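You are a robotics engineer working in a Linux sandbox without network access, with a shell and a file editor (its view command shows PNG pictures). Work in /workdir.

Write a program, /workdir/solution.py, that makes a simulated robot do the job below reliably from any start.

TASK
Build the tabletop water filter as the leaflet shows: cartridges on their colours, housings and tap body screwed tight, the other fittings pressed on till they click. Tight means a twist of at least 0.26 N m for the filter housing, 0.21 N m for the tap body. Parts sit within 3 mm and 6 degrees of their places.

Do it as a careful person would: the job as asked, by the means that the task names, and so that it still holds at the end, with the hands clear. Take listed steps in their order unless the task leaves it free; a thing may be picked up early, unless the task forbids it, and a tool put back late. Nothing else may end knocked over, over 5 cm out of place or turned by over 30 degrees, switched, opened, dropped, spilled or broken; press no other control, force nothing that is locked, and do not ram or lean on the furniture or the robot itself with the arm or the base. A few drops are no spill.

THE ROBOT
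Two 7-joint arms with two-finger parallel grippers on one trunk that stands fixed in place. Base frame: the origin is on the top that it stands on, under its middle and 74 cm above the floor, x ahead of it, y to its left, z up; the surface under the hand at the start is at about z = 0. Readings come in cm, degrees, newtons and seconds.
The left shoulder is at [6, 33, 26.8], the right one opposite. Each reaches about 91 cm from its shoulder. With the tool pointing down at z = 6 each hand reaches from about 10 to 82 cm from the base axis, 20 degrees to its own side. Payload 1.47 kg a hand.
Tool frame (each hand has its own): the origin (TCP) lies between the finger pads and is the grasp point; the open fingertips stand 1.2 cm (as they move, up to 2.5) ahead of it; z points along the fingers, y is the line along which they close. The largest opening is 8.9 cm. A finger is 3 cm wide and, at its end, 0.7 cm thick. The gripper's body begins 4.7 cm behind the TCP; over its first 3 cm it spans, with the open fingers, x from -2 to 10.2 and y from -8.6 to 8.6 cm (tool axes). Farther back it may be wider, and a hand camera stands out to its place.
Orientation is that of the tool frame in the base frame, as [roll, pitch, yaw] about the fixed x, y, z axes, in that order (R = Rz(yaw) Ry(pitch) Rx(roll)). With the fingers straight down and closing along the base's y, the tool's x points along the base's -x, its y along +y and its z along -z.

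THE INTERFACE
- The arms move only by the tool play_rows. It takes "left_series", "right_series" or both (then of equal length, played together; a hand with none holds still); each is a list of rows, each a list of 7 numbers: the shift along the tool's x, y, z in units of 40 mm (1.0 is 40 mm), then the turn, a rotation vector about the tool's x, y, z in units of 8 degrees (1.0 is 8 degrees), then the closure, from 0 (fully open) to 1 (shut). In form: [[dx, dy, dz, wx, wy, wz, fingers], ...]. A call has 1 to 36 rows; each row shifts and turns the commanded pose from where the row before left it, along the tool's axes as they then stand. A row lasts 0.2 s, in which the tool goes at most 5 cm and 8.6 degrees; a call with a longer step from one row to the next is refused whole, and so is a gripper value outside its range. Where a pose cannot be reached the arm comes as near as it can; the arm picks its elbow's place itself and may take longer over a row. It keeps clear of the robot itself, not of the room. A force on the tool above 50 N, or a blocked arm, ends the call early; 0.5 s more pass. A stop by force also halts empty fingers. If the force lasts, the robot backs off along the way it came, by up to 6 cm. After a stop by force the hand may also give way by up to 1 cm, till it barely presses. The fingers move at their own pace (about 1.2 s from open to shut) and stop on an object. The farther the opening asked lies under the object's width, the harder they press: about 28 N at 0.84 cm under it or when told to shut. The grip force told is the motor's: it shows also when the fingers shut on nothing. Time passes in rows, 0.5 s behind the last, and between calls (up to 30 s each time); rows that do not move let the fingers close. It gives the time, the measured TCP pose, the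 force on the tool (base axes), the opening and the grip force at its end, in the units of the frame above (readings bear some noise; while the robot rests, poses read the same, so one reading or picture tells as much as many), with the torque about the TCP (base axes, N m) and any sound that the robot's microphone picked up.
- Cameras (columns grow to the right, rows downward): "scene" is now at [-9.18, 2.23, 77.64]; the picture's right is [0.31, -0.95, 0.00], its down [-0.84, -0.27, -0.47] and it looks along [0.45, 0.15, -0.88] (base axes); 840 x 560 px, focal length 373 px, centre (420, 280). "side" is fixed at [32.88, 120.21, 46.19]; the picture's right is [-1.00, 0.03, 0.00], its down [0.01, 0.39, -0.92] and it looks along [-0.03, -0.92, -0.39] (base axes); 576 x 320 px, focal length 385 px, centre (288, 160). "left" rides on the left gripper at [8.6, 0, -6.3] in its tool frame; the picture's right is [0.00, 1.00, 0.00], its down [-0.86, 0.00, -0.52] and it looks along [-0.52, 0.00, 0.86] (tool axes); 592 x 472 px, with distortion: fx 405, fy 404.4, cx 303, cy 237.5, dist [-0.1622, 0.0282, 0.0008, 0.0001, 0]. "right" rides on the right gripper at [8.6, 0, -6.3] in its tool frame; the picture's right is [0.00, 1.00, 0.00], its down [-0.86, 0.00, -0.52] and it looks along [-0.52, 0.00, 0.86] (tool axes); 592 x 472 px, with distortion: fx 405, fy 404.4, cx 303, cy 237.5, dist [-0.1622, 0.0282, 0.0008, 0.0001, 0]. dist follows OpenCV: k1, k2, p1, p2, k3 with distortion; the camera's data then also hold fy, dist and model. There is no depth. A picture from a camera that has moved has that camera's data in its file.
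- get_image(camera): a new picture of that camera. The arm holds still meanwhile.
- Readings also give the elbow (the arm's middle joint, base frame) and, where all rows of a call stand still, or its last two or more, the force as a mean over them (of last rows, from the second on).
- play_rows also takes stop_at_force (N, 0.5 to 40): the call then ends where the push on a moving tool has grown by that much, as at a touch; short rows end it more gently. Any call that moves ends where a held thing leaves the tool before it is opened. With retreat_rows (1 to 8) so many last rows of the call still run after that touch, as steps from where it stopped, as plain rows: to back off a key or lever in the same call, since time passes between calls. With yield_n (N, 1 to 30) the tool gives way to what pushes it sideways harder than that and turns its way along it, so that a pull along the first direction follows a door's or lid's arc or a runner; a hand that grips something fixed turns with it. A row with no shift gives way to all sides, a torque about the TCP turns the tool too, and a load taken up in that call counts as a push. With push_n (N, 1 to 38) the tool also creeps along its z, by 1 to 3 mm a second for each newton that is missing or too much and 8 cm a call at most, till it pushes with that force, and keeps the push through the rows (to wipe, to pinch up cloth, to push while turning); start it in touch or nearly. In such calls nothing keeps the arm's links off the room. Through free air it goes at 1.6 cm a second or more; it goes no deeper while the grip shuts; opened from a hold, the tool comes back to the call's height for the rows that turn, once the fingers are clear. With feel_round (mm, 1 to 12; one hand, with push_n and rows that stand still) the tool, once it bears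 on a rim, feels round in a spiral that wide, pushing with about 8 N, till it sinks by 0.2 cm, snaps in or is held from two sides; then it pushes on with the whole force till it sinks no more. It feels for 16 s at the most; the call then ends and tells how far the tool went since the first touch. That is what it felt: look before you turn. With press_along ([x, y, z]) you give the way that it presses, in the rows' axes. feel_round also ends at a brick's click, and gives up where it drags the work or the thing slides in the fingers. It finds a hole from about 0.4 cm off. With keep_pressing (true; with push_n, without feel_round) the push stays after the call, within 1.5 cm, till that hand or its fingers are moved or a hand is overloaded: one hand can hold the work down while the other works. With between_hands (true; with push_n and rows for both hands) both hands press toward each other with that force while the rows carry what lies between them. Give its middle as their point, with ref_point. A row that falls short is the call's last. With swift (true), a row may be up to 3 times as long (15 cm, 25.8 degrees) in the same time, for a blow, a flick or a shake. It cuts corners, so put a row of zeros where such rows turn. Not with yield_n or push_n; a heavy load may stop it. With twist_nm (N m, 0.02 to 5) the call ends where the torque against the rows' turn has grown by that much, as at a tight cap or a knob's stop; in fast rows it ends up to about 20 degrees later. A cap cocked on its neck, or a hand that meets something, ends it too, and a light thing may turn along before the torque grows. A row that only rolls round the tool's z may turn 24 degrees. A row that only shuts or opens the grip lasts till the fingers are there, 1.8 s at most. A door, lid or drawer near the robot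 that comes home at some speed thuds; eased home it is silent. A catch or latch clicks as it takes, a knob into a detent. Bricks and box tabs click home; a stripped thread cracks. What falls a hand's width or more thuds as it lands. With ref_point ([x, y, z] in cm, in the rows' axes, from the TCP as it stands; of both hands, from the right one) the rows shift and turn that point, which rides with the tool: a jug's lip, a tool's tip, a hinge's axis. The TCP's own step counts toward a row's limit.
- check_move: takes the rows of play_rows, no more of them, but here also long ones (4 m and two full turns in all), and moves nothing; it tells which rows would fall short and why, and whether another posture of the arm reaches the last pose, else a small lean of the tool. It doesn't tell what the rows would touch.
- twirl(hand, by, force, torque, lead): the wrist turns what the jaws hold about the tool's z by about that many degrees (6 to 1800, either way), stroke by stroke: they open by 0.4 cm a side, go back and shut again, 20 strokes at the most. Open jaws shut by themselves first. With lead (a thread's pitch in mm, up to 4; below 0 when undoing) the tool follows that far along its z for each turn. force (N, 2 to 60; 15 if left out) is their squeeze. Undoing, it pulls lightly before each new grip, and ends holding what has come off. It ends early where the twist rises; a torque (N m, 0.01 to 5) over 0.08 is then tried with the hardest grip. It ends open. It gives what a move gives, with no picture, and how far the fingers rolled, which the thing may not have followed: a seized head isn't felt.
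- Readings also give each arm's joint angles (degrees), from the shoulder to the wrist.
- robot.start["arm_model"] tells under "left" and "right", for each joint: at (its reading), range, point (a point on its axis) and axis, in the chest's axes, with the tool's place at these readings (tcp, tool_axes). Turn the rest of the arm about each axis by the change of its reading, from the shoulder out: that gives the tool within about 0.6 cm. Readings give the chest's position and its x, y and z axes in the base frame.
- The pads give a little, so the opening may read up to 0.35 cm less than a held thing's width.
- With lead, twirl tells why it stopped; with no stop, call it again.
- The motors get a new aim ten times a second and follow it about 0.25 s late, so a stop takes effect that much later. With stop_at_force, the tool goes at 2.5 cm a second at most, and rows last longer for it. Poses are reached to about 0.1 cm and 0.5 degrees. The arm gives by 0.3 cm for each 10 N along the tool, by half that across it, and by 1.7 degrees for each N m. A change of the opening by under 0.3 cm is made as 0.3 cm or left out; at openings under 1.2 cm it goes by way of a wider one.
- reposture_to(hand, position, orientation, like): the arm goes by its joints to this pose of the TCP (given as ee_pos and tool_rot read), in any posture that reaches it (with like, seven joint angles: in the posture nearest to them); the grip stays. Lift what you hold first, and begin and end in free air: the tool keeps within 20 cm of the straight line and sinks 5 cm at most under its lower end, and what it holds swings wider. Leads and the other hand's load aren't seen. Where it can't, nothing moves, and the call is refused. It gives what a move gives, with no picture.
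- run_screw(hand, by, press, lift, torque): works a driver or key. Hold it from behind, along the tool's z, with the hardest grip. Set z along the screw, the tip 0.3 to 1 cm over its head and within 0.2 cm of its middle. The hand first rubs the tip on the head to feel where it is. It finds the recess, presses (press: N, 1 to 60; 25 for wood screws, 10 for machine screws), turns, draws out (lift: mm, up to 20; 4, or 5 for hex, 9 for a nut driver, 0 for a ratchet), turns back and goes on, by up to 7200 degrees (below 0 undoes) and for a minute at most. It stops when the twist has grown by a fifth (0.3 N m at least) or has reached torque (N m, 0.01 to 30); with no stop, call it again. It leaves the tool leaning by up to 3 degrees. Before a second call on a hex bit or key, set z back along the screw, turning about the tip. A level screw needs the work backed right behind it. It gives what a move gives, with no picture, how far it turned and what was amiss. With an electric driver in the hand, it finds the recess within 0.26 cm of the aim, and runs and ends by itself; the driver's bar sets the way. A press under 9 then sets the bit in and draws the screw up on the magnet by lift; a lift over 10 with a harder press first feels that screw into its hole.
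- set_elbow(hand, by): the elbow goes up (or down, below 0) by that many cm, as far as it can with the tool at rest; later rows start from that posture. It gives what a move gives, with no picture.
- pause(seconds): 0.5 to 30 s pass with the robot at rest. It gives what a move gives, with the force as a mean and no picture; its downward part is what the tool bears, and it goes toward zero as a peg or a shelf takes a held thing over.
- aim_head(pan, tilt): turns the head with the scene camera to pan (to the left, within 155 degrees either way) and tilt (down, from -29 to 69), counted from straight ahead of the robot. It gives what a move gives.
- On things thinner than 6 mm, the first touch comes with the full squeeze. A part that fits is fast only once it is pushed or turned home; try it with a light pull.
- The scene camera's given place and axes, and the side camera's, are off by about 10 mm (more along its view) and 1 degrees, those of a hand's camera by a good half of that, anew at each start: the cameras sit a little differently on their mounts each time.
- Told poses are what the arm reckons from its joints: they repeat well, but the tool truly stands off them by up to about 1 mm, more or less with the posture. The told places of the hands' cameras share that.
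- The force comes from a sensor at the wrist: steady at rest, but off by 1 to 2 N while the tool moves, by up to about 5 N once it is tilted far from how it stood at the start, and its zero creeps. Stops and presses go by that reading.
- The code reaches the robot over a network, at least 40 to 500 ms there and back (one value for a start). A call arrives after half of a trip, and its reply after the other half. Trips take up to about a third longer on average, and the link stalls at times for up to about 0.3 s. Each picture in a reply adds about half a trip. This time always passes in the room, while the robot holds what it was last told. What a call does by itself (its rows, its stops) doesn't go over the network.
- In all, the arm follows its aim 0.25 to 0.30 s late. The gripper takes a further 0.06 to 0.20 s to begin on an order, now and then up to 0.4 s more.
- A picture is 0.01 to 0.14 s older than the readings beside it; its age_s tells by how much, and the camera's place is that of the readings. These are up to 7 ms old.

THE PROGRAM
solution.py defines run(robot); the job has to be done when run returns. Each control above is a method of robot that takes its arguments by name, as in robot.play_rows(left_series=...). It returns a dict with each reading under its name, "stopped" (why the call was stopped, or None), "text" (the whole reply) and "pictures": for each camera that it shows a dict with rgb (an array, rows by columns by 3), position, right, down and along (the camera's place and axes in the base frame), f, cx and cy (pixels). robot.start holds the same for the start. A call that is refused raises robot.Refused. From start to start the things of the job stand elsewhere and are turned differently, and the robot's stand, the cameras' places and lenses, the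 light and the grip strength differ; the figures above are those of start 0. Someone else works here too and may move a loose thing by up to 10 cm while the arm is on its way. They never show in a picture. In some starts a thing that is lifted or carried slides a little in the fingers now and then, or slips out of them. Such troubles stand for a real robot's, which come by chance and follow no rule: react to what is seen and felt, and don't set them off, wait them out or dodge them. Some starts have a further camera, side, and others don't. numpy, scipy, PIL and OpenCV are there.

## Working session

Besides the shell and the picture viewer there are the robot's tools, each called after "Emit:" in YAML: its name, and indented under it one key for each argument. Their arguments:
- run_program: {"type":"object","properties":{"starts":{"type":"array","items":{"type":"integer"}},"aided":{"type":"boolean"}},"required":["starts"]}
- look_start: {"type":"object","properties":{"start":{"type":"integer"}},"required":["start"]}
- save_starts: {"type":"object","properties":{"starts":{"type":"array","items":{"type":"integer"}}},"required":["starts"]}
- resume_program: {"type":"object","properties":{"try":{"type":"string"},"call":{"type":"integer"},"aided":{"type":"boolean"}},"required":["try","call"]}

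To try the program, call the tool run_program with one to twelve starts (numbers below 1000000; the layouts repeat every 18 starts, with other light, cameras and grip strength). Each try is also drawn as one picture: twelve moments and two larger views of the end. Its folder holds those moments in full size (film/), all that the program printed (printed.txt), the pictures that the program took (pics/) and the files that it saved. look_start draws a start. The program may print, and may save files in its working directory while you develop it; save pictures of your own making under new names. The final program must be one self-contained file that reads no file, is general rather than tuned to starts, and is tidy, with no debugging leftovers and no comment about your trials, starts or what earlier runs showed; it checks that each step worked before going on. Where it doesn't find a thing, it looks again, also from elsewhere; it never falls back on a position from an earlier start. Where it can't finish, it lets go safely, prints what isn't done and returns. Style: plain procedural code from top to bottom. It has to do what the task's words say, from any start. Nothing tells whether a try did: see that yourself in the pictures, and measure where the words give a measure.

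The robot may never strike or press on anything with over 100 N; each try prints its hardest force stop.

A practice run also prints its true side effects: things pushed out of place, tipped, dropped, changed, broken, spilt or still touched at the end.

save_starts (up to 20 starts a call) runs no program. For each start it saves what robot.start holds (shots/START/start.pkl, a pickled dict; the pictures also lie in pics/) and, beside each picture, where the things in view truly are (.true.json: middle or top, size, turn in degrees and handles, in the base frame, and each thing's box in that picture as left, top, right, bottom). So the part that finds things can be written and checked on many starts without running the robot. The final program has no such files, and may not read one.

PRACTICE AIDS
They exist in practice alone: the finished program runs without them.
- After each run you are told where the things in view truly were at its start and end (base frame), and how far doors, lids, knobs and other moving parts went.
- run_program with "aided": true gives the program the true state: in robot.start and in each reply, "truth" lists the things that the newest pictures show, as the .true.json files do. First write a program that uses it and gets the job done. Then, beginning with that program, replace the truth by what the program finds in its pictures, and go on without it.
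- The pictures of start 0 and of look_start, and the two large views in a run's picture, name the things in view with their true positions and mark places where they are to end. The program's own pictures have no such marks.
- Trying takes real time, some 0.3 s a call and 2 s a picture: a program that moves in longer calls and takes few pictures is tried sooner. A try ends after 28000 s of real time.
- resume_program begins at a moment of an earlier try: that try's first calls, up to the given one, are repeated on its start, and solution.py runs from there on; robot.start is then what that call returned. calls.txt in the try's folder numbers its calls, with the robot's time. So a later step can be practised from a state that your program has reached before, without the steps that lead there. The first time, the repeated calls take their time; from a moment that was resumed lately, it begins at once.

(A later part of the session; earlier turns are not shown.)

```bash
cd /workdir; cat src/90_job.py src/75_survey.py
```

```text
# ---------------------------------------------------------------- the job

def on_deck(at, height=0.0):
    return shift(*at, DECK + height)


STEPS = ([("ring", on_deck(at)) for at in SOCKETS.values()]
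         + [(colour + " cartridge", on_deck(at)) for colour, at in SOCKETS.items()]
         + [("housing", on_deck(at, 0.45)) for at in SOCKETS.values()]
         + [("tap washer", on_deck(STUD)), ("drip well", on_deck(WELL_FRAME)), ("mineral cartridge", on_deck(STUBS["pink"])),
            ("drip grid", on_deck(WELL_FRAME, 0.35)), ("tap body", on_deck(STUD, 0.6)),
            ("flow knob", on_deck(STUBS["blue"])), ("orange elbow", on_deck(STUBS["orange"])),
            ("red elbow", on_deck(STUBS["red"])), ("gauge", on_deck(STUBS["grey"])), ("spout", on_deck(STUD, 5.6))])


def loose(kind):
    return [thing for thing in S["things"] if thing["kind"] == kind and not thing.get("mounted")]


def neighbours(things):
    """The other loose things that lie close to one of these, the nearest first."""
    apart = [(np.linalg.norm((middle(SHAPES[thing["kind"]], thing["pose"]) - middle(SHAPES[other["kind"]], other["pose"]))[:2]),
              other) for thing in things for kind in COUNTS for other in loose(kind) if other is not thing]
    return [other for distance, other in sorted(apart, key=lambda pair: pair[0]) if distance < 12]


def choose(kind, goal, banned):
    """A loose thing of the kind, and its next move. Failing that, it is looked for anew, or a neighbour makes way."""
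    for anew in (False, True):
        if anew:
            doubtful = loose(kind)
            S["things"] = [thing for thing in S["things"] if not any(thing is other for other in doubtful)]
            seek(kind)
        astray = [thing for thing in loose(kind) if np.linalg.norm((thing["pose"] - goal)[:2, 3]) < 4]
        candidates = astray or sorted(loose(kind), key=lambda thing: not upright(thing["pose"]))
        for bans, thing in product((banned, [])[:1 + bool(banned)], candidates):
            way = plan(thing, goal, bans)
            if way:
                return thing, way
    for thing in neighbours(loose(kind)):
        way = plan(thing, S["base"]["pose"] @ dict(STEPS)[thing["kind"]], banned, (1, 2))
        if way:
            return thing, way
    raise Trouble("no hand finds a way to move the %s" % kind if loose(kind) else "no %s was found" % kind)


def free_hand(thing, way):
    """Leaves the hand empty and clear, with what it held standing at a free spot."""
    hand, kind = way["hand"], thing["kind"]
    if S[hand]["load"] is None:
        if opening(hand) < way["width"] + 0.4:
            set_grip(hand, way["width"] + 2 * way["gap"])
        return rise(hand, np.clip(lacking_height(tool(hand), tool_points(hand), map_room(S["things"]), 0), 0, 12))
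    if not comes_free(thing, way):
        return
    rise(hand, 10 if kind == "housing" and way["final"] else 3)
    way["grasp"], rest = inverse(S[hand]["held"]), way["goal"]
    rest = shift(*-middle(SHAPES[kind], rest)[:2], -lowest(kind, rest)) @ rest
    for S["margin"] in MARGINS[:2]:
        for aside in list(islice(ways_aside(kind, rest, way, hand, tool(hand)[:3, 3] * (1, 1, 0), S["room"]), 0, 20, 2)):
            with suppress(Trouble):
                return set_down(thing, aside, 2.3)
    raise Trouble("there is no free spot for it")


def move(thing, way, banned):
    """Makes one move of a thing. If that fails, the hand is freed and the hold is not tried again."""
    places = [(way["hand"], thing["pose"] @ way["grasp"])]
    try:
        take(thing, way)
        places.append((way["hand"], way["goal"] @ way["grasp"]))
        if DECK in supports(thing["kind"], thing["pose"][:3, 3]) and not comes_free(thing, way):
            return
        if way["final"]:
            fit(thing, way)
        else:
            set_down(thing, way)
    except Trouble as trouble:
        note("TROUBLE", trouble, said())
        banned += places
        free_hand(thing, way)


def mount(kind, place):
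    """Puts a thing of the kind in its place on the base, by way of free spots where it has to be gripped anew."""
    banned, S["searches"] = [], 0
    for _ in range(12):
        thing, way = choose(kind, S["base"]["pose"] @ place, banned)
        hand, S["room"] = way["hand"], map_room(S["things"])
        note("PLAN", thing["kind"], hand, way["final"], lean(thing["pose"] @ way["grasp"]), lean(way["goal"] @ way["grasp"]), way["width"], way["gap"], thing["pose"][:3, 3])
        try:
            move(thing, way, banned)
        except Moved as trouble:
            note("MOVED", trouble)
            continue
        except Lost as trouble:
            note("LOST", trouble, said())
            last = thing["pose"] if S[hand]["load"] is None else tool(hand) @ S[hand]["held"]
            S["things"], S[hand]["load"] = others_than(thing), None
            seek(thing["kind"], hand, middle(SHAPES[thing["kind"]], last))
        if thing.get("mounted"):
            return
    raise Trouble("it did not go on in many tries")


def withdraw():
    """Sets down whatever is still held, and takes both arms out of the way."""
    for hand in sorted(HANDS, key=lambda hand: hand != S["busy"]):
        with suppress(Trouble, Lost, Halt):
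            if S[hand]["load"] is not None:
                lower(hand, raised(tool(hand), -tool(hand)[2, 3]), 4, 0)
                S[hand]["load"] = None
                set_grip(hand, opening(hand) + 0.8)
                rise(hand, 10)
            S["room"] = map_room(S["things"])
            park(hand)


def run(robot):
    S.clear()
    S.update(robot=robot, reading=robot.start, views=[], fine={}, things=[], heard="", busy=None, bumps=0)
    learn_arms(robot.start)
    steps = list(STEPS)
    try:
        survey()
        while steps:
            mount(*steps[0])
            steps.pop(0)
    except (Trouble, Lost, Halt) as trouble:
        print("Stopped, because %s. Not done: %s." % (trouble, ", ".join(kind for kind, _ in steps)))
    withdraw()

# ---------------------------------------------------------------- taking stock

COUNTS = {kind: 3 if kind in ("ring", "housing") else 1 for kind in LOOKS if kind != "base"}
FAIR, GOOD = 0.36, 0.47  # the least quality of a fit that counts as a find, and that ends a search early


def lookout(hand, around, distance=40, height=40, tilt=18):
    return from_polar(hand, [SIDE[hand] * around, distance, height, 0, 0, 0]) @ turn((0, 1, 0), tilt)


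def lookouts():
    """Two rounds of further (hand, pose) places from which the table is seen."""
    return [[(hand, lookout(hand, around, distance, height, tilt)) for hand in HANDS for around in arounds]
            for arounds, distance, height, tilt in (((-40, 0, 40, 80), 48, 30, 10), ((-70, -20, 20, 60, 120), 32, 28, 0))]


def visit(hand, pose):
    """The picture from a place, in a list that is empty if the hand cannot get there."""
    with suppress(Trouble):
        travel(hand, pose)
        return [look(hand)]
    return []


def look_aside(hand, point):
    """A picture of a point with the tool swung round it, in a list that is empty if there is no room for that."""
    poses = (about(point, angle) @ tool(hand) for angle in (75, -75, 45, -45))
    pose = next((pose for pose in poses if free_way(hand, pose, MARGINS[:2])), None)
    return [] if pose is None else visit(hand, pose)


def views_of(hand):
    return [view for view in S["views"] if view["hand"] == hand]


def spout_on_peg(views):
    """The quality and pose of the spout where it stands on its tray."""
    tray = next(thing for thing in S["things"] if thing["kind"] == "peg tray")
    pose, quality, _ = settle("spout", tray["pose"] @ shift(*PEGS[0], 0.5), views, [], (12, 8, 4, 2), 0.01)
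    return 1.2 * quality, pose


def find_missing(views, fallen, least):
    """Looks in the views for the things whose places are not known; returns the kinds that are still missing."""
    for kind, count in COUNTS.items():
        lacking = count - sum(thing["kind"] == kind for thing in S["things"])
        if lacking:
            finds = [spout_on_peg(views)] if kind == "spout" else []
            for table in (LOOKS, FALLEN)[:1 + fallen] if fallen or kind != "spout" else ():
                finds += search(kind, table[kind], views, S["things"], lacking, fallen) if kind in table else []
            note("finds", kind, [(quality, middle(SHAPES[kind], pose), pose[2, 2]) for quality, pose in finds]) if fallen else None
            S["things"] += [{"kind": kind, "pose": at_rest(kind, pose)}
                            for quality, pose in best_apart(SHAPES[kind], finds)[:lacking] if quality > least]
    return [kind for kind, count in COUNTS.items() if sum(thing["kind"] == kind for thing in S["things"]) < count]


def survey():
    """Looks over the table, calibrates both hand cameras on the base, and finds the things."""
    x = GROUND[..., 0].astype(np.float32)
    S["table"] = (x > -10) & (x < 75)
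    S["furniture"] = cv2.resize(np.where(x > 74, 200, np.clip((x - 45) * 1.45, 0, 29)), MAP_SHAPE[::-1])
    S["room"] = map_room([])
    for hand, around in (("right", 110), ("left", -55), ("left", 0), ("left", 55), ("left", 110),
                         ("right", -55), ("right", 0), ("right", 55)):
        visit(hand, lookout(hand, around))
    for hand in HANDS:
        learn_cast(hand, views_of(hand), GROUND[(np.abs(x - 28) < 22) & (np.abs(GROUND[..., 1]) < 40)], WOOD)
    finds = search("base", LOOKS["base"], S["views"], [])
    for places in lookouts():
        finds = finds or search("base", LOOKS["base"], look_from(places), [])
    if not finds:
        raise Trouble("the filter's base was not found")
    base = placed(*finds[0][1][:2, 3], 0, bearing(finds[0][1][:3, 0]))
    for hand in ("right", "left"):
        for yaw in (-110, 0, 110):
            visit(hand, pointing_down((*base[:2, 3], 21), bearing(base[:3, 3] - S[hand]["points"][1]) + yaw))
        base, quality = calibrate(hand, views_of(hand), base)
        learn_cast(hand, views_of(hand), carry(base, np.linspace((-15, -2, TOP), (5, -2, TOP), 40)), 1)
        note("calibrated", hand, quality, finds[0][0])
        visit(hand, lookout(hand, 50, 50, 40, 8))
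        park(hand)
    S["base"] = {"kind": "base", "pose": base}
    S["things"] = [S["base"]]
    learn_room(S["views"], base)
    find_missing(S["views"], False, FAIR)


def look_from(places):
    """Takes a picture from each (hand, pose) that can be reached."""
    views = []
    for hand, pose in places:
        make_room(hand)
        S[hand]["grip"] = FULL_OPEN
        views += visit(hand, pose) if free_way(hand, pose, MARGINS[:1]) else []
    return views


def over(hand, point, yaw):
    """A place from which the hand's camera looks down on a point; yaw counts from the arm's own direction."""
    place = polar(hand, pointing_down(point + 4 * heading(bearing(point - S[hand]["points"][1]) + yaw), 0))
    return hand, from_polar(hand, [place[0], np.clip(place[1], 30, 62), 25, 0, 0, yaw])


def seek(kind, hand=None, point=None):
    """Looks for a missing thing: round the point where it was last, then all over the table from two heights."""
    S["searches"] += 1
    S["room"], views, rounds = map_room(S["things"]), [], lookouts()
    if hand:
        rounds = [[over(hand, point, yaw) for yaw in (-50, 50)],
                  [over(hand, point + 10 * heading(yaw), yaw - 120) for yaw in (0, 120, 240)]] + rounds
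    for places in rounds:
        views += look_from(places)
        if kind not in find_missing(views, True, FAIR if places is rounds[-1] else GOOD):
            return
```

```bash
cd /workdir; cat src/40_shapes.py src/50_see.py
```

```text
# ---------------------------------------------------------------- the shapes of things
# A solid is (colour, corner points, core line); a shape is a set of convex solids.

def rod(colour, start, end, radius, end_radius=None, sides=36):
    start, end = np.array(start, float), np.array(end, float)
    axis = (end - start) / np.linalg.norm(end - start)
    across = np.cross(axis, (0, 1, 0) if abs(axis[1]) < 0.9 else (1, 0, 0))
    across /= np.linalg.norm(across)
    angles = np.arange(sides)[:, None] * 2 * np.pi / sides
    circle = np.cos(angles) * across + np.sin(angles) * np.cross(axis, across)
    return colour, np.vstack([start + radius * circle, end + (end_radius or radius) * circle]), (start, end)


def lathe(*sections, at=(0, 0)):
    """Upright round solids, each given as (colour, bottom, top, radius[, radius at the top])."""
    return [rod(colour, (*at, bottom), (*at, top), *radii) for colour, bottom, top, *radii in sections]


def block(colour, low, high):
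    corners = np.array([(x, y, z) for x in (low[0], high[0]) for y in (low[1], high[1]) for z in (low[2], high[2])], float)
    middle, half = corners.mean(axis=0), np.ptp(corners, axis=0) / 2
    along = np.where(half == half.max(), half - np.median(half), 0)
    return colour, corners, (middle - along, middle + along)


def hoop(colour, inner, outer, bottom, top, at=(0, 0), count=12):
    solids = []
    for k in range(count):
        rays = np.array([heading(360 * (k + part) / count) for part in np.linspace(0, 1, 4)])
        corners = np.vstack([rays * radius + (*at, z) for radius in (inner, outer) for z in (bottom, top)])
        solids.append((colour, corners, (corners[0], corners[3])))
    return solids


def frame(colour, length, width, wall, bottom, top, at=(0, 0)):
    (x, y), a, b = at, length / 2, width / 2
    return ([block(colour, (x - a, y + k, bottom), (x + a, y + k + wall, top)) for k in (-b, b - wall)]
            + [block(colour, (x + k, y - b, bottom), (x + k + wall, y + b, top)) for k in (-a, a - wall)])


def beneath(solid, depth):
    """The solid, to be drawn before whatever stands on it."""
    return solid[0], solid[1], (np.array([0.0, 0.0, -depth]), np.array([0.0, 0.0, -depth - 1]))


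def shape(solids):
    points = np.vstack([solid[1] for solid in solids])
    ends = np.cumsum([len(solid[1]) for solid in solids])
    middle = (points.min(axis=0) + points.max(axis=0)) / 2
    return {"points": points, "spans": list(zip(np.r_[0, ends[:-1]], ends)), "middle": middle,
            "colours": [solid[0] for solid in solids], "cores": np.array([solid[2] for solid in solids], float),
            "radius": np.linalg.norm(points - middle, axis=1).max()}


def cartridge_shape(colour, pleats):
    return shape(lathe(("hole", -0.01, 0, 0.65), (colour, 0, 1.6, 1.9), (pleats, 1.6, 7.6, 1.8),
                       (colour, 7.6, 9.2, 1.9), ("hole", 9.2, 9.21, 0.65)))


def elbow_shape(colour):
    return shape(lathe(("hole", -0.01, 0, 0.55), (colour, 0, 3.1, 0.9), (colour, 3.1, 3.4, 0.9, 0.65))
                 + [rod(colour, (0, -0.6, 2.5), (0, -1.9, 2.5), 0.7), rod("white", (0, -1.9, 2.5), (0, -2.2, 2.5), 0.6)])


def spout_shape():
    bend = [(3.35 - 3.35 * np.cos(a), 0, 7.0 + 3.35 * np.sin(a)) for a in np.radians(np.arange(0, 181, 15))]
    path = [(0, 0, 2.6)] + bend + [(6.7, 0, 6.15)]
    return shape(lathe(("chrome", 0, 2.2, 0.98), ("chrome", 2.2, 2.6, 0.98, 0.6))
                 + [rod("chrome", a, b, 0.6, sides=16) for a, b in zip(path, path[1:])]
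                 + lathe(("black", 5.1, 6.15, 0.65), at=(6.7, 0)))


TOP, DECK = 3.8, 3.75  # heights of the base's marks and of its deck
SOCKETS = {"yellow": (-11.9, 3.3), "black": (-3.4, 3.3), "green": (5.1, 3.3)}
STUBS = {"red": (-13.9, -4.2), "orange": (-9.4, -4.2), "grey": (-4.4, -4.2), "blue": (0.6, -4.2), "pink": (12.93, 3.3)}
STUD, WELL_FRAME = (5.6, -4.2), (12.3, -4.02)
PEGS = [(4.0, 8.45), (-9.0, 8.55), (-9.0, -0.4), (-9.55, -8.4), (-4.05, -8.4)]  # on the right tray; the first bears the spout


def base_marks():
    solids = []
    for colour, at in STUBS.items():
        solids += [beneath(lathe((colour, TOP, TOP + 0.02, 1.19), at=at)[0], 100)]
        solids += lathe(("white", TOP, TOP + 1.2, 0.5), ("white", TOP + 1.2, TOP + 1.32, 0.5, 0.4), at=at)
    for colour, (x, y) in SOCKETS.items():
        solids += [beneath(block(colour, (x - 2.98, -0.94, TOP), (x + 2.98, 0.14, TOP + 0.02)), 100),
                   beneath(lathe((colour, TOP, TOP + 0.05, 2.1), at=(x, y))[0], 100)]
        solids += hoop("white", 2.1, 2.34, TOP, TOP + 1.3, (x, y))
        solids += lathe((colour, TOP, TOP + 2.15, 0.6), (colour, TOP + 2.15, TOP + 2.35, 0.6, 0.4), at=(x, y))
    return (solids + lathe(("yellow", TOP, TOP + 1.55, 0.58), at=STUD)
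            + frame("deck", 7.4, 6.4, 0.3, TOP, TOP + 0.5, WELL_FRAME))


def tray_shape(fittings):
    corners = np.array([(*(heading(a)[:2] * 1.3 + np.sign(heading(a)[:2]) * 11.35), z)
                        for a in np.arange(5, 360, 10) for z in (0, 0.5)])
    rim = [beneath(solid, 100) for solid in frame("tray", 25.1, 25.1, 0.4, 0.5, 0.8)]
    return shape([beneath(("tray", corners, None), 200)] + rim + fittings)


def grid_shape(bottom):
    slits = [block("hole", (x - 0.19, -2.08, 1.41), (x + 0.19, 2.08, 1.42)) for x in 0.68 * np.arange(-3.5, 4)]
    plate = block("black", (-2.83, -2.36, bottom), (2.83, 2.36, 1.42))
    return shape([beneath(plate, 50)] + [beneath(slit, 25) for slit in slits]
                 + lathe(("black", 1.42, 2.62, 0.62), ("rim", 2.62, 2.63, 0.57), at=(2.06, 0)))


def finger_shape(width):
    tip, solids = fingertip(width) - 0.2, []
    for side in (-1, 1):
        for colour, back, thick, ahead in (("finger", 3.8, 0.72, 0), ("deck", 7.0, 1.1, 0.9), ("deck", 9.0, 3.5, 4.5)):
            inner, outer = sorted((side * width / 2, side * (width / 2 + thick)))
            solids.append(block(colour, (-1.45, inner, tip - back), (1.45, outer, tip - ahead)))
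    return shape(solids)


SHAPES = {
    "base": shape([beneath(block("deck", (-16.4, -7.7, 0), (16.6, 7.3, DECK)), 200)] + base_marks()),
    "marks": shape(base_marks()),
    "socket": shape(lathe(("white", 0.4, 1.35, 2.3))),
    "ring tray": tray_shape([block("tray", (-11.8, y - 0.25, 0.5), (11.8, y + 0.25, 1.2)) for y in (-10.05, -7.65)]),
    "peg tray": tray_shape([block("tray", (6.45, y - 0.25, 0.5), (11.05, y + 0.25, 1.2)) for y in (-9.7, -8.1)]
                           + lathe(("grey", 0.5, 5.55, 0.69), at=(10.7, 8.55))
                           + [lathe(("grey", 0.5, 1.55, 0.48), at=at)[0] for at in PEGS]),
    "ring": shape(hoop("red", 2.49, 2.8, 0, 0.42, count=24)),
    "yellow cartridge": cartridge_shape("yellow", "pleats"),
    "black cartridge": cartridge_shape("black", "black"),
    "green cartridge": cartridge_shape("green", "pleats"),
    "housing": shape(lathe(("blue", 0, 1.35, 2.78), ("clear", 1.35, 7.3, 2.7), ("blue", 7.3, 9.65, 2.8),
                           ("blue", 9.65, 10.2, 2.8, 2.1))),
    "drip well": shape(frame("grey", 6.54, 5.54, 0.3, 0, 1.56) + frame("rim", 6.55, 5.55, 0.19, 1.69, 1.74)
                       + [beneath(block("grey", (-3.27, -2.77, 0), (3.27, 2.77, 0.1)), 50)]),
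    "tap washer": shape(lathe(("black", 0, 0.46, 1.9), ("black", 0.46, 0.6, 1.9, 1.76), ("face", 0.6, 0.61, 1.76),
                              ("bore", 0.61, 0.62, 0.66))),
    "mineral cartridge": shape(lathe(("hole", -0.01, 0, 0.52), ("pink", 0, 2.4, 1.6), ("white", 2.4, 6.4, 1.61),
                                     ("pink", 6.4, 7.8, 1.6), ("pink", 7.8, 8.4, 1.6, 1.07))),
    "drip grid": grid_shape(0),
    "seated drip grid": grid_shape(1.4),
    "tap body": shape(lathe(("hole", -0.01, 0, 0.7), ("chrome", 0, 4.63, 1.4), ("chrome", 4.63, 5.0, 1.4, 1.07),
                            ("yellow", 5.0, 6.3, 0.5))),
    "flow knob": shape(lathe(("hole", -0.01, 0, 0.52), ("blue", 0, 1.95, 1.4), ("blue", 1.95, 2.24, 1.4, 1.12))),
    "gauge": shape(lathe(("hole", -0.01, 0, 0.52), ("yellow", 0, 1.8, 0.88), ("chrome", 1.8, 3.25, 2.0),
                         ("chrome", 3.25, 3.41, 2.0, 1.89), ("face", 3.41, 3.42, 1.89))),
    "orange elbow": elbow_shape("orange"),
    "red elbow": elbow_shape("red"),
    "spout": spout_shape(),
}

# ---------------------------------------------------------------- seeing

WIDTH, HEIGHT = 720, 560  # of a picture without its distortion
MOUNT = np.array([[0, -0.8558, -0.5173, 8.62], [1, 0, 0, 0], [0, -0.5173, 0.8558, -6.35], [0, 0, 0, 1]])

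COLOURS = {  # hue, saturation, its spread along and across, brightness, its spread as a logarithm
    "red": (1, 0.62, 0.16, 0.06, 0.50, 0.6), "orange": (24, 0.80, 0.10, 0.05, 0.58, 0.6),
    "yellow": (43, 0.78, 0.14, 0.06, 0.52, 0.7), "green": (141, 0.54, 0.14, 0.07, 0.35, 0.8),
    "blue": (220, 0.65, 0.14, 0.06, 0.42, 0.8), "pink": (-21, 0.44, 0.09, 0.05, 0.52, 0.6),
    "wood": (31, 0.46, 0.10, 0.04, 0.48, 0.5), "tray": (214, 0.14, 0.045, 0.035, 0.32, 0.4),
    "black": (20, 0.05, 0.14, 0.10, 0.12, 0.55), "grey": (20, 0.01, 0.06, 0.04, 0.33, 0.35),
    "white": (30, 0.04, 0.08, 0.05, 0.74, 0.28)}
WOOD = (1.3, 1.0, 0.685)  # red, green and blue of the table in white light
CONTRAST = {"black": -1, "hole": -1, "finger": -1, "white": 1, "rim": 1}  # darker or lighter than what is beside it


def colour_shares(pixels):
    """For pixels (..., 3), the chance of each of COLOURS (..., 11)."""
    red, green, blue = np.moveaxis(np.asarray(pixels, np.float32), -1, 0)[..., None]
    value = np.maximum(np.maximum(red, green), blue) + 3
    a, b = (red - (green + blue) / 2) / value, (green - blue) * 0.866 / value
    stretch = (value - 3 - np.minimum(np.minimum(red, green), blue)) / value / (np.hypot(a, b) + 1e-6)
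    a, b = a * stretch, b * stretch
    hue, saturation, along, across, light, spread = np.array(list(COLOURS.values()), np.float32).T
    cos, sin = np.cos(np.radians(hue)), np.sin(np.radians(hue))
    miss = (((a * cos + b * sin - saturation) / along) ** 2 + ((b * cos - a * sin) / across) ** 2
            + ((np.log(value / 255) - np.log(light)) / spread) ** 2)
    chance = (1 + miss / 8) ** -4
    return chance / (chance.sum(axis=-1, keepdims=True) + 0.02)


def make_view(hand, picture):
    lens = np.array([[picture["f"], 0, picture["cx"]], [0, picture["fy"], picture["cy"]], [0, 0, 1]])
    pinhole = np.array([[picture["f"], 0, WIDTH / 2], [0, picture["f"], HEIGHT / 2], [0, 0, 1]])
    x, y = cv2.initUndistortRectifyMap(lens, np.array(picture["dist"]), None, pinhole, (WIDTH, HEIGHT), cv2.CV_32FC1)
    rows, columns = picture["rgb"].shape[:2]
    image = cv2.GaussianBlur(cv2.remap(picture["rgb"], x, y, cv2.INTER_CUBIC, borderMode=cv2.BORDER_REPLICATE), (0, 0), 0.6)
    eye = shift(*picture["position"])
    eye[:3, :3] = Rotation.from_matrix(np.array([picture["right"], picture["down"], picture["along"]]).T).as_matrix()
    return {"hand": hand, "told": eye @ inverse(MOUNT), "read": read_pose(hand), "opening": opening(hand),
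            "focal": picture["f"], "image": image, "filled": (x > 3) & (x < columns - 4) & (y > 3) & (y < rows - 4)}


def look(hand):
    view = make_view(hand, S["robot"].get_image(camera=hand)["pictures"][hand])
    S["views"] = S["views"][-19:] + [view]
    S["fine"][hand] = tool_of(view)
    return view


def tool_of(view):
    """The tool's pose at a picture: the camera's told place is finer than the reading, but has a steady bias."""
    bias = S[view["hand"]]["bias"]
    pose = bias @ view["told"]
    pose[:3, 3] = view["told"][:3, 3] + bias[:3, 3]
    return pose


def camera(view):
    return tool_of(view) @ S[view["hand"]]["mount"]


def before(view, pose):
    """The pose in the camera's own frame."""
    return inverse(camera(view)) @ pose


def project(view, seen, points):
    """The pixels of a thing's points, given the thing's pose in the camera's frame."""
    points = carry(seen, points)
    return points[..., :2] / np.maximum(points[..., 2:], 0.5) * view["focal"] + (WIDTH / 2, HEIGHT / 2)


def on_level(view, pixels, height):
    """Where the pixels' rays meet a level plane."""
    eye = camera(view)
    rays = np.c_[(pixels - (WIDTH / 2, HEIGHT / 2)) / view["focal"], np.ones(len(pixels))] @ eye[:3, :3].T
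    return eye[:3, 3] + rays * ((height - eye[2, 3]) / np.minimum(rays[:, 2:], -1e-3))


def pick(image, pixels):
    spots = np.round(pixels).astype(int)
    return image[np.clip(spots[..., 1], 0, image.shape[0] - 1), np.clip(spots[..., 0], 0, image.shape[1] - 1)]


def middle(form, pose):
    return carry(pose, form["middle"])


def in_sight(view, form, pose):
    seen = before(view, pose)
    depth = middle(form, seen)[2]
    off = np.abs(project(view, seen, form["middle"]) - (WIDTH / 2, HEIGHT / 2)) - (WIDTH / 2, HEIGHT / 2)
    return depth > 2 and off.max() < form["radius"] * view["focal"] / depth


def paint(mask, view, form, seen, value):
    pixels = np.clip(project(view, seen, form["points"]), -3000, 3000).astype(np.int32)
    for first, last in form["spans"]:
        cv2.fillConvexPoly(mask, cv2.convexHull(pixels[first:last]), value)


def open_part(view, hiders=(), fingers=True):
    """The pixels that show neither the fingers nor any of the hiders (shape, pose)."""
    hidden = np.zeros((HEIGHT, WIDTH), np.uint8)
    if fingers:
        paint(hidden, view, finger_shape(view["opening"]), inverse(S[view["hand"]]["mount"]), 1)
        hidden = cv2.dilate(hidden, np.ones((S[view["hand"]]["finger margin"],) * 2, np.uint8))
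    for form, pose in hiders:
        if in_sight(view, form, pose):
            paint(hidden, view, form, before(view, pose), 1)
    return view["filled"] & (cv2.dilate(hidden, np.ones((5, 5), np.uint8)) == 0)


def outline(view, form, seen, most=300):
    """Points on a shape's visible edges, their outward normals in the picture and the colours inside of them."""
    pixels = np.clip(project(view, seen, form["points"]), -3000, 3000).astype(np.float32)
    eye, start, run = inverse(seen)[:3, 3], form["cores"][:, 0], form["cores"][:, 1] - form["cores"][:, 0]
    part = np.clip(((eye - start) * run).sum(axis=1) / ((run ** 2).sum(axis=1) + 1e-9), 0.002, 0.998)
    distance = np.linalg.norm(start + part[:, None] * run - eye, axis=1)
    labels, sides = np.zeros((HEIGHT, WIDTH), np.uint8), []
    for k in np.argsort(-distance):
        first, last = form["spans"][k]
        hull = cv2.convexHull(pixels[first:last], returnPoints=False).ravel() + first
        cv2.fillConvexPoly(labels, (pixels[hull] * 16).astype(np.int32), int(k + 1), shift=4)
        sides.append((hull, np.append(hull[1:], hull[0]), np.full(len(hull), k)))
    tail, head, solid = np.hstack(sides)
    step = pixels[head] - pixels[tail]
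    length = np.linalg.norm(step, axis=1) + 1e-6
    total = np.cumsum(length)
    along = np.arange(0, total[-1], max(1.5, total[-1] / 12 / most))
    side = np.searchsorted(total, along)
    part = (1 - (total[side] - along) / length[side])[:, None]
    normals = step[side, ::-1] * (1, -1) / length[side, None]
    spots, solid = pixels[tail[side]] + part * step[side], solid[side]
    colours = np.array([""] + form["colours"])
    inner, outer = pick(labels, spots - 1.4 * normals), pick(labels, spots + 1.8 * normals)
    keep = np.flatnonzero((inner == solid + 1) & (colours[inner] != colours[outer]) & (colours[inner] != "deck")
                          & (np.r_[np.inf, distance][outer] > distance[solid]) & pick(view["filled"], spots))
    keep = keep[np.linspace(0, len(keep) - 1, min(most, len(keep))).astype(int)]
    points = form["points"][tail[side]] * (1 - part) + form["points"][head[side]] * part
    return points[keep], normals[keep], colours[inner[keep]]


def edges(view, spots, normals, colours, reach):
    """Along each normal: where edges lie and how well each suits the colour inside of it."""
    steps = np.arange(-reach - 2, reach + 2.5)
    lines = (spots[:, None] + steps[:, None] * normals[:, None]).astype(np.float32)
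    beside = (normals[:, None, ::-1] * (0.8, -0.8)).astype(np.float32)
    samples = sum(cv2.remap(view["image"], lines + k * beside, None, cv2.INTER_LINEAR).astype(np.float32)
                  for k in (-1, 1)) * (0.5 / S[view["hand"]]["white"])
    slope = np.linalg.norm(samples[:, 2:] - samples[:, :-2], axis=2)
    left, peak, right = slope[:, :-2], slope[:, 1:-1], slope[:, 2:]
    offsets = steps[2:-2] + np.clip(0.5 * (left - right) / np.minimum(left - 2 * peak + right, -1e-6), -0.5, 0.5)
    light = samples.mean(axis=2)
    sharp = (peak / (light[:, 2:-2] + 30) / 0.16) ** 2
    contrast = np.array([CONTRAST.get(colour, 0) for colour in colours])[:, None]
    suits = np.where(contrast * (light[:, :-4] - light[:, 4:]) < 0, 0.1, 1.0)
    for k, colour in enumerate(list(COLOURS)[:6]):
        rows = colours == colour
        if rows.any():
            share = colour_shares(samples[rows])[..., k]
            suits[rows] = np.clip(0.25 + 2 * (share[:, :-4] - share[:, 4:]), 0.1, 1)
    return offsets, ((peak >= left) & (peak > right)) * suits * sharp / (1 + sharp)


def align(items, slack, reaches):
    """Finds the changes that lay shapes on the pictures' edges.

    An item is (view, mask, shape, a function from the changes to the shape's pose in the camera's frame).
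    Returns the changes, their spread, and for each item how many points were seen and how many lie on an edge.
    """
    change, stiffness = np.zeros(len(slack)), np.diag(np.asarray(slack, float) ** -2)
    spread, tally = np.array(slack, float), np.zeros((len(items), 2))
    for reach in reaches:
        found = []
        for k, (view, mask, form, seen) in enumerate(items):
            points, normals, colours = outline(view, form, seen(change), 500 if form["radius"] > 10 else 250)
            spots = project(view, seen(change), points)
            keep = pick(mask, spots)
            if keep.sum() > 5:
                points, normals, spots = points[keep], normals[keep], spots[keep]
                moves = [((project(view, seen(change + 1e-3 * step), points) - spots) * normals).sum(axis=1) / 1e-3
                         for step in np.eye(len(slack))]
                found.append((np.array(moves).T, *edges(view, spots, normals, colours[keep], reach), np.full(len(spots), k)))
        if not found:
            break
        moves, offsets, strengths, owner = (np.concatenate(column) for column in zip(*found))
        step = np.zeros(len(slack))
        for blur in np.geomspace(reach * 0.6, max(0.7, reach * 0.2), 7):
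            pull = strengths * np.exp(-0.5 * ((offsets - (moves @ step)[:, None]) / blur) ** 2)
            total = pull.sum(axis=1)
            weighted = moves.T * (total / (total + 0.2) / blur ** 2 / 8)
            aim = (pull * offsets).sum(axis=1) / (total + 1e-9)
            step = np.linalg.solve(weighted @ moves + stiffness, weighted @ aim - stiffness @ change)
        change = change + step
        spread = np.sqrt(np.diag(np.linalg.inv(weighted @ moves + stiffness)))
        support = (strengths * np.exp(-0.5 * (offsets - (moves @ step)[:, None]) ** 2 / 1.2 ** 2)).max(axis=1)
        tally = np.array([np.bincount(owner, weights, len(items)) for weights in (None, support)]).T
    return change, spread, tally


def refine(sights, form, pose, axes, slack, reaches=(8, 4, 2)):
    """Fits one thing to the (view, mask) sights; slack is its freedom along and about the given axes.

    Returns the pose, the share of its outline that lies on edges, and the spread of the result.
    """
    def changed(change):
        return nudged(axes, change) @ inverse(axes) @ pose

    items = [(view, mask, form, lambda change, back=inverse(camera(view)): back @ changed(change)) for view, mask in sights]
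    change, spread, tally = align(items, slack, reaches)
    return changed(change), tally[:, 1].sum() / (tally[:, 0].sum() + 15), spread


def learn_cast(hand, views, spots, colour):
    """Finds the colour cast of a hand's camera from spots of a known colour, if enough of them are well exposed."""
    pixels = np.vstack([pick(view["image"], shown[pick(open_part(view), shown)]) + 1.0
                        for view in views for shown in [project(view, before(view, np.eye(4)), spots)]])
    casts = pixels / pixels[:, 1:2] / colour
    good = (np.abs(np.log(casts / S[hand]["white"])).max(axis=1) < 0.25) & (pixels.max(axis=1) < 245)
    if good.sum() > 30:
        S[hand]["white"] = np.median(casts[good], axis=0).astype(np.float32)
        for view in views:
            view.pop("shares", None)


def mount_by_fingers(views):
    """A first guess of the camera's mount, from where the fingers show; they alone are dark in all pictures."""
    plain = {**views[-1], "image": np.max([view["image"] for view in views], axis=0)}
    form, guesses, across = finger_shape(plain["opening"]), [], np.linspace(-1.2, 1.2, 5)
    for offset in product(across, across, (-1.5, 0, 1.5)):
        def seen(change, start=MOUNT @ shift(*offset)):
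            return inverse(nudged(np.eye(4), change) @ start)

        change, _, tally = align([(plain, plain["filled"], form, seen)], [1] * 3 + [0.01] * 3, (30, 15, 8, 4))
        guesses.append((tally[0, 1] / (tally[0, 0] + 15), inverse(seen(change))))
    return max(guesses, key=lambda guess: guess[0])[1]


def fit_mount(views, mount, base, slack, reaches):
    """Fits the camera's mount and the base together; returns both, and the quality of the base's fit."""
    def changed(change):
        return nudged(np.eye(4), change[:6]) @ mount

    bases = [(view, open_part(view), SHAPES["base"],
              lambda change, pose=tool_of(view): inverse(pose @ changed(change)) @ nudged(base, change[6:]))
             for view in views if in_sight(view, SHAPES["base"], base)]
    fingers = [(view, view["filled"], finger_shape(view["opening"]), lambda change: inverse(changed(change)))
               for view in views[-4:]]
    change, _, tally = align(bases + fingers, slack, reaches)
    return changed(change), nudged(base, change[6:]), tally[:len(bases), 1].sum() / (tally[:len(bases), 0].sum() + 15)


def calibrate(hand, views, base):
    """Finds how the camera sits on the hand from pictures of the fingers and of the base; returns the base's pose."""
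    S[hand]["bias"] = nudged(np.eye(4), np.median(
        [np.r_[view["read"][:3, 3] - view["told"][:3, 3], turn_vector(view["read"] @ inverse(view["told"]))]
         for view in views], axis=0))
    guess, fits = mount_by_fingers(views), []
    for offset in sorted(product((0, -1.2, 1.2, -2.4, 2.4), repeat=2), key=np.linalg.norm):
        *rough, _ = fit_mount(views, guess, shift(*offset, 0) @ base,
                              [0.3, 0.3, 0.3, 1, 1, 0.01, 0.8, 0.8, 0.05, 0.05, 0.05, 3], (22, 14, 10, 8, 6))
        fits.append(fit_mount(views, *rough, [0.3, 0.3, 0.3, 1, 1, 0.6, 0.3, 0.3, 0.05, 0.05, 0.05, 1], (6, 4, 4, 2, 2)))
        if fits[-1][2] > 0.57:
            break
    S[hand]["mount"], base, quality = max(fits, key=lambda fit: fit[2])
    S[hand]["finger margin"] = 9
    return base, quality
```

```bash
cd /workdir; cat src/60_find.py src/65_room.py
```

```text
# ---------------------------------------------------------------- finding things

def resting(kind, tilt, spin=0):
    """A thing's rest on the ground, spun about its own axis and then tipped over toward +x."""
    pose = turn((0, 1, 0), tilt) @ turn(UP, spin)
    return shift(*-middle(SHAPES[kind], pose)[:2], -lowest(kind, pose)) @ pose


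def lowest(kind, pose):
    return carry(pose, SHAPES[kind]["points"])[:, 2].min()


STANDING, LYING, ELBOW_LYING = [(0, 0)], [(90, 0)], [(90, 6), (90, 174)]
LOOKS = {  # a telling colour, where on the thing it is, the size of that patch, and the rests as tilt and spin
    "base": ("green", (*SOCKETS["green"], TOP), 1.2, STANDING),
    "housing": ("blue", (0, 0, 9), 1.5, STANDING + LYING),
    "green cartridge": ("green", (0, 0, 8.6), 1.0, STANDING + LYING),
    "yellow cartridge": ("yellow", (0, 0, 8.6), 1.0, STANDING + LYING),
    "mineral cartridge": ("pink", (0, 0, 7.4), 0.8, STANDING + LYING),
    "ring": ("red", (0, 0, 0.2), 2.1, STANDING),
    "red elbow": ("red", (0, 0, 2), 0.7, STANDING + ELBOW_LYING),
    "orange elbow": ("orange", (0, 0, 2), 0.7, STANDING + ELBOW_LYING),
    "flow knob": ("blue", (0, 0, 1.8), 0.8, STANDING),
    "gauge": ("white", (0, 0, 3.4), 1.0, STANDING),
    "drip grid": ("black", (0, 0, 1.4), 1.5, STANDING),
    "black cartridge": ("black", (0, 0, 7), 1.2, STANDING + LYING),
    "tap washer": ("black", (0, 0, 0.5), 1.0, STANDING),
    "tap body": ("yellow", (0, 0, 5.7), 0.4, STANDING + LYING),
    "drip well": ("grey", (0, 0, 1.0), 2.0, STANDING),
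    "spout": ("black", (6.7, 0, 5.6), 0.5, [(93, 91), (93, -91)]),
}
FALLEN = {  # the same for further rests that a fall may leave
    "housing": ("blue", (0, 0, 0.7), 1.5, [(180, 0)]),
    "mineral cartridge": ("pink", (0, 0, 1), 0.8, [(180, 0)]),
    "flow knob": ("blue", (0, 0, 1.1), 0.8, LYING + [(180, 0)]),
    "gauge": ("yellow", (0, 0, 0.8), 0.5, LYING + [(58, 0), (180, 0)]),
}
GROUNDS = {"ring": 1.0, "tap washer": 1.0, "base": 0.0}  # first guesses of the height at which things rest
FLAT = {"base", "ring tray", "peg tray"}  # other things stand on these
ROUND = {"housing", "green cartridge", "yellow cartridge", "black cartridge", "mineral cartridge", "ring",
         "flow knob", "gauge", "tap washer", "tap body"}


def upright(pose):
    return pose[2, 2] > 0.9


def share_map(view, colour):
    """The chance of a colour all over the picture, at half its size."""
    if "shares" not in view:
        small = cv2.resize(view["image"], (WIDTH // 2, HEIGHT // 2), interpolation=cv2.INTER_AREA)
        small = np.minimum(small / S[view["hand"]]["white"], 255).astype(int) // 4
        codes, where = np.unique(small @ (4096, 64, 1), return_inverse=True)
        table = colour_shares(np.stack([codes // 4096, codes // 64 % 64, codes % 64], axis=1) * 4 + 2)
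        view["shares"] = (table * 255).astype(np.uint8), where.reshape(small.shape[:2]).astype(np.uint16)
    table, where = view["shares"]
    return table[where, list(COLOURS).index(colour)] / np.float32(255)


def hiders(view, kind, pose, things):
    """Those of the things that are nearer to the camera than this one."""
    eye = camera(view)[:3, 3]
    distance = np.linalg.norm(middle(SHAPES[kind], pose) - eye)
    return [(SHAPES[thing["kind"]], thing["pose"]) for thing in things if thing["kind"] not in FLAT
            and (kind in FLAT or np.linalg.norm(middle(SHAPES[thing["kind"]], thing["pose"]) - eye) < distance)]


def edge_maps(view, low, high):
    """For a window of the picture: the strength of its edges in eight directions."""
    window = view["image"][low[1]:high[1], low[0]:high[0]].astype(np.float32)
    dx, dy = (cv2.Sobel(window, -1, *order, scale=0.25) for order in ((1, 0), (0, 1)))
    xx, xy, yy = ((a * b).sum(axis=2) for a, b in ((dx, dx), (dx, dy), (dy, dy)))
    sharp = (xx + yy) / ((window.mean(axis=2) + 30) * 0.16) ** 2
    strength = sharp / (1 + sharp)
    return np.array([cv2.dilate(strength * ((c * c * xx + 2 * c * s * xy + s * s * yy) / (xx + yy + 1e-3)) ** 6, None)
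                     for c, s, _ in map(heading, np.arange(8) * 22.5)], np.float32)


def slide(view, mask, form, poses, reach):
    """Slides each pose's outline over the picture by up to reach pixels; returns the best score and pose of each."""
    outlines = []
    for pose in poses:
        points, normals, colours = outline(view, form, before(view, pose), 110)
        outlines.append((project(view, before(view, pose), points), normals, colours))
    every = np.vstack([spots for spots, _, _ in outlines])
    if len(every) < 20:
        return []
    low, high = (every.min(axis=0) - reach - 6).astype(int), (every.max(axis=0) + reach + 7).astype(int)
    inner_low, inner_high = np.maximum(low, 0), np.minimum(high, (WIDTH, HEIGHT))
    window = np.s_[inner_low[1]:inner_high[1], inner_low[0]:inner_high[0]]
    border = [(inner_low[k] - low[k], high[k] - inner_high[k]) for k in (1, 0)]
    strengths = np.pad(edge_maps(view, inner_low, inner_high) * mask[window], [(0, 0)] + border)
    shown = np.pad(mask[window], border).ravel()
    names = [colour for colour in set(form["colours"]) if colour in COLOURS]
    shares = np.array([np.pad(cv2.resize(share_map(view, colour), (WIDTH, HEIGHT))[window], border) for colour in names]
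                      + [np.full(strengths.shape[1:], 0.4, np.float32)]).ravel()
    stride, size, wide = max(2, int(reach / 14)), shown.size, strengths.shape[2]
    moves = np.stack(np.meshgrid(*[np.arange(-int(reach), int(reach) + 1, stride)] * 2), axis=-1).reshape(-1, 2)
    results = []
    for pose, (spots, normals, colours) in zip(poses, outlines):
        on, inside = ((np.round(spots - low - k * normals).astype(int) @ (1, wide))[:, None] + moves @ (1, wide) for k in (0, 2))
        direction = np.round(np.arctan2(normals[:, 1], normals[:, 0]) * 8 / np.pi).astype(int) % 8
        layer = np.array([names.index(colour) if colour in names else len(names) for colour in colours], int)
        suits = np.minimum(0.15 + 1.5 * shares[inside + size * layer[:, None]], 1)
        scores = (strengths.ravel()[on + size * direction[:, None]] * suits).sum(axis=0) / (
            0.7 * shown[on].sum(axis=0) + 0.3 * len(spots) + 5)
        centre = middle(form, pose)
        pixel = project(view, before(view, pose), form["middle"]) + moves[scores.argmax()]
        results.append((scores.max(), shift(*(on_level(view, pixel[None], centre[2])[0] - centre)) @ pose))
    return results


def settle(kind, pose, views, others, reaches=(6, 3, 2), rise=0.5, lean=0.3):
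    """Fits a resting thing to all views that show it; returns its pose, the fit's quality and its spread."""
    form = SHAPES[kind]
    sights = [(view, open_part(view, hiders(view, kind, pose, others))) for view in views if in_sight(view, form, pose)]
    return refine(sights, form, pose, shift(*middle(form, pose)), [1, 1, rise, lean, lean, 10], reaches)


def best_variant(kind, pose, views, others, reaches=(6, 3, 2), rise=0.5, lean=0.3):
    """Fits a thing, also in those poses that are easily mistaken for this one; returns the best quality and pose."""
    variants, centre = [pose], shift(*middle(SHAPES[kind], pose))
    if kind == "drip grid" or kind in ROUND and not upright(pose):
        variants.append(centre @ turn(UP, 180) @ inverse(centre) @ pose)
    if kind.endswith("elbow") and not upright(pose):
        variants += [pose @ turn(UP, roll) for roll in (-25, 25)]
    if kind == "drip grid":
        variants += [variant @ shift(slot, 0, 0) for variant in variants for slot in (-0.68, 0.68)]
    fits = [settle(kind, variant, views, others, reaches, rise, lean) for variant in variants]
    pose, quality, _ = max(fits, key=lambda fit: fit[1] * (1.03 if fit is fits[0] else 1))
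    return quality, pose


def patches(colour, size, view, mask):
    """Where the picture shows patches of a colour of about that size: (strength, pixel) pairs."""
    blur = size * view["focal"] / 2 / (camera(view)[2, 3] * 1.1)
    share = cv2.GaussianBlur(share_map(view, colour) * mask[::2, ::2], (0, 0), blur)
    span = 2 * int(blur) + 3
    rows, columns = np.nonzero((share >= cv2.dilate(share, np.ones((span, span), np.uint8))) & (share > 0.025))
    return [(share[row, column], np.array([column, row]) * 2.0) for row, column in zip(rows, columns)]


def search(kind, looks, views, others, count=1, deck=False):
    """Looks for things of a kind that are not among the others, with deck also on the base: (quality, pose) pairs."""
    form, (colour, key, size, rests) = SHAPES[kind], looks
    known = [(SHAPES["marks" if deck and thing["kind"] == "base" else thing["kind"]], thing["pose"])
             for thing in others if thing["kind"] not in TRAYS]
    leads = []
    for view in views:
        for strength, pixel in patches(colour, size, view, open_part(view, known)):
            if any(on_ground(S["table"], on_level(view, pixel[None], height)[0]) for height in (1, key[2])):
                leads.append((strength / (1 + np.linalg.norm(pixel - (WIDTH / 2, HEIGHT / 2)) / 600), view, pixel))
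    found = []
    for _, view, pixel in sorted(leads, key=lambda lead: -lead[0])[:14 * count * (1 + deck)]:
        sure = [{"kind": kind, "pose": pose} for quality, pose in found if quality > 0.55]
        if len(sure) >= count:
            break
        if not pick(open_part(view, [(form, thing["pose"]) for thing in sure], False), pixel):
            continue
        results = []
        for (tilt, spin), ground in product(rests, [GROUNDS.get(kind, 0.25), DECK][:1 + deck]):
            step = 360 if kind in ROUND and tilt % 180 == 0 else 6 if kind == "base" else 12
            poses = [placed(0, 0, ground, yaw) @ resting(kind, tilt, spin) for yaw in range(0, 360, step)]
            spot = on_level(view, pixel[None], carry(poses[0], np.array(key))[2])[0]
            if ground < DECK or DECK in supports(kind, spot):
                poses = [shift(*(spot - carry(pose, np.array(key)))) @ pose for pose in poses]
                reach = (1.2 + 1.2 * size) * view["focal"] / np.linalg.norm(spot - camera(view)[:3, 3])
                mask = open_part(view, hiders(view, kind, poses[0], others + sure))
                results += sorted(slide(view, mask, form, poses, reach), key=lambda result: -result[0])[:2]
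        for score, pose in sorted(results, key=lambda result: -result[0])[:3]:
            if score > 0.22:
                pose = settle(kind, pose, [view], others + sure, (5, 3), 0.01)[0]
                quality, pose = best_variant(kind, pose, views, others + sure, lean=6 if deck else 0.3)
                if on_ground(S["table"], middle(form, pose)):
                    found.append((quality, pose))
        found = best_apart(form, found)
    return found[:count]


def best_apart(form, found):
    """The finds from best to worst, without those that overlap a better one."""
    kept = []
    for quality, pose in sorted(found, key=lambda find: -find[0]):
        if all(np.linalg.norm(middle(form, pose) - middle(form, other)) > 4.5 for _, other in kept):
            kept.append((quality, pose))
    return kept

# ---------------------------------------------------------------- the room

GROUND = np.stack([*np.meshgrid(*(MAP_CORNER[k] + CELL * (np.arange(0, MAP_SHAPE[k], 2) + 1) for k in (0, 1)), indexing="ij"),
                   np.zeros((MAP_SHAPE[0] // 2, MAP_SHAPE[1] // 2))], axis=-1)  # the table's plane, every half cm
TRAYS = ("ring tray", "peg tray")
FEET = ((0, 0), (6, 33), (6, -33))


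def ground_share(views, colour):
    """For each spot of GROUND: the chance that one of the views shows this colour there."""
    share = np.zeros(GROUND.shape[:2], np.float32)
    for view in views:
        seen = before(view, np.eye(4))
        pixels = project(view, seen, GROUND)
        shown = pick(open_part(view), pixels) & (carry(seen, GROUND)[..., 2] > 5)
        share = np.maximum(share, shown * pick(share_map(view, colour), pixels / 2))
    return share


def best_match(values, inside, around, allowed):
    """The spot of GROUND, and its score, where values are high within one pattern and low within the other."""
    score = cv2.filter2D(values, -1, (inside / inside.sum() - around / around.sum()).astype(np.float32))
    score[~allowed] = -1
    return score.max(), GROUND[np.unravel_index(score.argmax(), score.shape)]


def learn_room(views, base):
    """Finds the table, the leaflet and the trays."""
    wood, grey = ground_share(views, "wood"), ground_share(views, "tray")
    x, y = GROUND[..., 0], GROUND[..., 1]
    _, labels, stats, _ = cv2.connectedComponentsWithStats(
        cv2.morphologyEx((wood > 0.7).astype(np.uint8), cv2.MORPH_OPEN, np.ones((5, 5), np.uint8)))
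    top = labels == 1 + stats[1:, cv2.CC_STAT_AREA].argmax()
    rows, columns = np.flatnonzero(top.sum(axis=1) > 100), np.flatnonzero(top.sum(axis=0) > 40)
    near, far, right, left = x[rows[0], 0], x[rows[-1], 0], y[0, columns[0]], y[0, columns[-1]]
    table = (x > near) & (x < far) & (y > right) & (y < left)

    u, v = np.meshgrid(np.arange(-25, 25.1, 0.5), np.arange(-25, 25.1, 0.5), indexing="ij")
    foot = (u > 0) & (u < 16) & (np.abs(v) < 21)
    _, (front, centre, _) = best_match(1 - wood, foot, (u > -2) & (u < 16) & (np.abs(v) < 23) & ~foot, table & (x > 40))
    leaflet = (x > front - 0.3) & (np.abs(y - centre) < 21.4)
    heights = np.where(leaflet, np.clip(0.6 + 1.45 * (x - front), 0, 29), 0)
    heights[(y > left + 10) | (y < right - 10)] = 15
    heights[x > max(far, front + 19) + 2] = 200
    feet = np.min([np.hypot(x - a, y - b) for a, b in FEET], axis=0) < 6.5
    heights[feet] = 1.5
    S["furniture"] = cv2.resize(heights.astype(np.float32), MAP_SHAPE[::-1], interpolation=cv2.INTER_NEAREST)
    S["table"], S["bare"] = table & ~leaflet & ~feet, top & table

    for kind, side in zip(TRAYS, (1, -1)):
        finds = []
        for yaw in range(-20, 21, 4):
            (cos, sin, _), allowed = heading(yaw), table & (side * (y - base[1, 3]) > 15)
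            size = np.maximum(np.abs(cos * u + sin * v), np.abs(cos * v - sin * u))
            score, spot = best_match(grey - wood, size < 12.6, (size > 12.7) & (size < 14.5), allowed)
            finds.append((score, placed(*spot, yaw - 90)))
        pose = settle(kind, max(finds, key=lambda find: find[0])[1], views, [], (12, 8, 4, 2), 0.01, 0.01)[0]
        S["things"].append({"kind": kind, "pose": pose})


def on_ground(mask, point):
    row, column = cells(point)
    return mask[row // 2, column // 2]


def stamp(heights, form, pose):
    """Raises the height map to hold a thing."""
    points = carry(pose, form["points"])
    spots = ((points[:, 1::-1] - MAP_CORNER[::-1]) / CELL - 0.5)
    low = np.clip(spots.min(axis=0).astype(int) - 1, 0, None)
    window = heights[low[1]:int(spots[:, 1].max()) + 3, low[0]:int(spots[:, 0].max()) + 3]
    layers = []
    for first, last in form["spans"]:
        z = points[first:last, 2]
        levels = np.linspace(z.min(), z.max(), 2 if upright(pose) else 9)
        layers += [(top, spots[first:last][z >= bottom] - low) for bottom, top in zip(levels, levels[1:])]
    patch = np.zeros(window.shape, np.float32)
    for top, corners in sorted(layers, key=lambda layer: layer[0]):
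        cv2.fillConvexPoly(patch, cv2.convexHull(np.round(corners * 16).astype(np.int32)), float(top), shift=4)
    np.maximum(window, patch, out=window)


def height_map(things):
    heights = S["furniture"].copy()
    for thing in things:
        stamp(heights, SHAPES[thing["kind"]], thing["pose"])
    return heights


def map_room(things):
    """The height map of the room with these things in it, as it is and with wider and wider margins."""
    heights = height_map(things)
    wide = widened(heights, 2)
    return {"exact": heights, "tight": widened(heights, 0.25), "near": widened(heights, 0.5),
            "roomy": widened(heights, 1.0), "wide": wide, "widest": widened(wide, 3)}


def others_than(thing):
    return [other for other in S["things"] if other is not thing]


def supports(kind, point):
    """The heights at which a thing may rest above a point."""
    heights = [0.0]
    for thing in S["things"]:
        x, y, _ = np.abs(carry(inverse(thing["pose"]), point))
        if thing["kind"] in TRAYS and max(x, y) < 12.6:
            heights = [0.5, 1.2] if kind in ("ring", "tap washer") else [0.5]
        if thing["kind"] == "base" and x < 16.5 and y < 7.5:
            return [DECK]
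    return heights


def at_rest(kind, pose):
    """A fitted pose made level, and set down on what is under it, where it is nearly so."""
    centre = middle(SHAPES[kind], pose)
    if abs(pose[2, 2]) > np.cos(np.radians(4)):
        level = turn(UP, bearing(pose[:3, 0])) @ turn((1, 0, 0), 0 if upright(pose) else 180)
    elif abs(pose[2, 2]) < 0.07 and kind in ROUND:
        level = turn(UP, bearing(pose[:3, 2])) @ turn((0, 1, 0), 90)
    else:
        level = pose
    pose = shift(*(centre - middle(SHAPES[kind], level))) @ level
    sink = min((lowest(kind, pose) - height for height in supports(kind, centre)), key=abs)
    return raised(pose, -sink) if abs(sink) < 0.45 else pose
```

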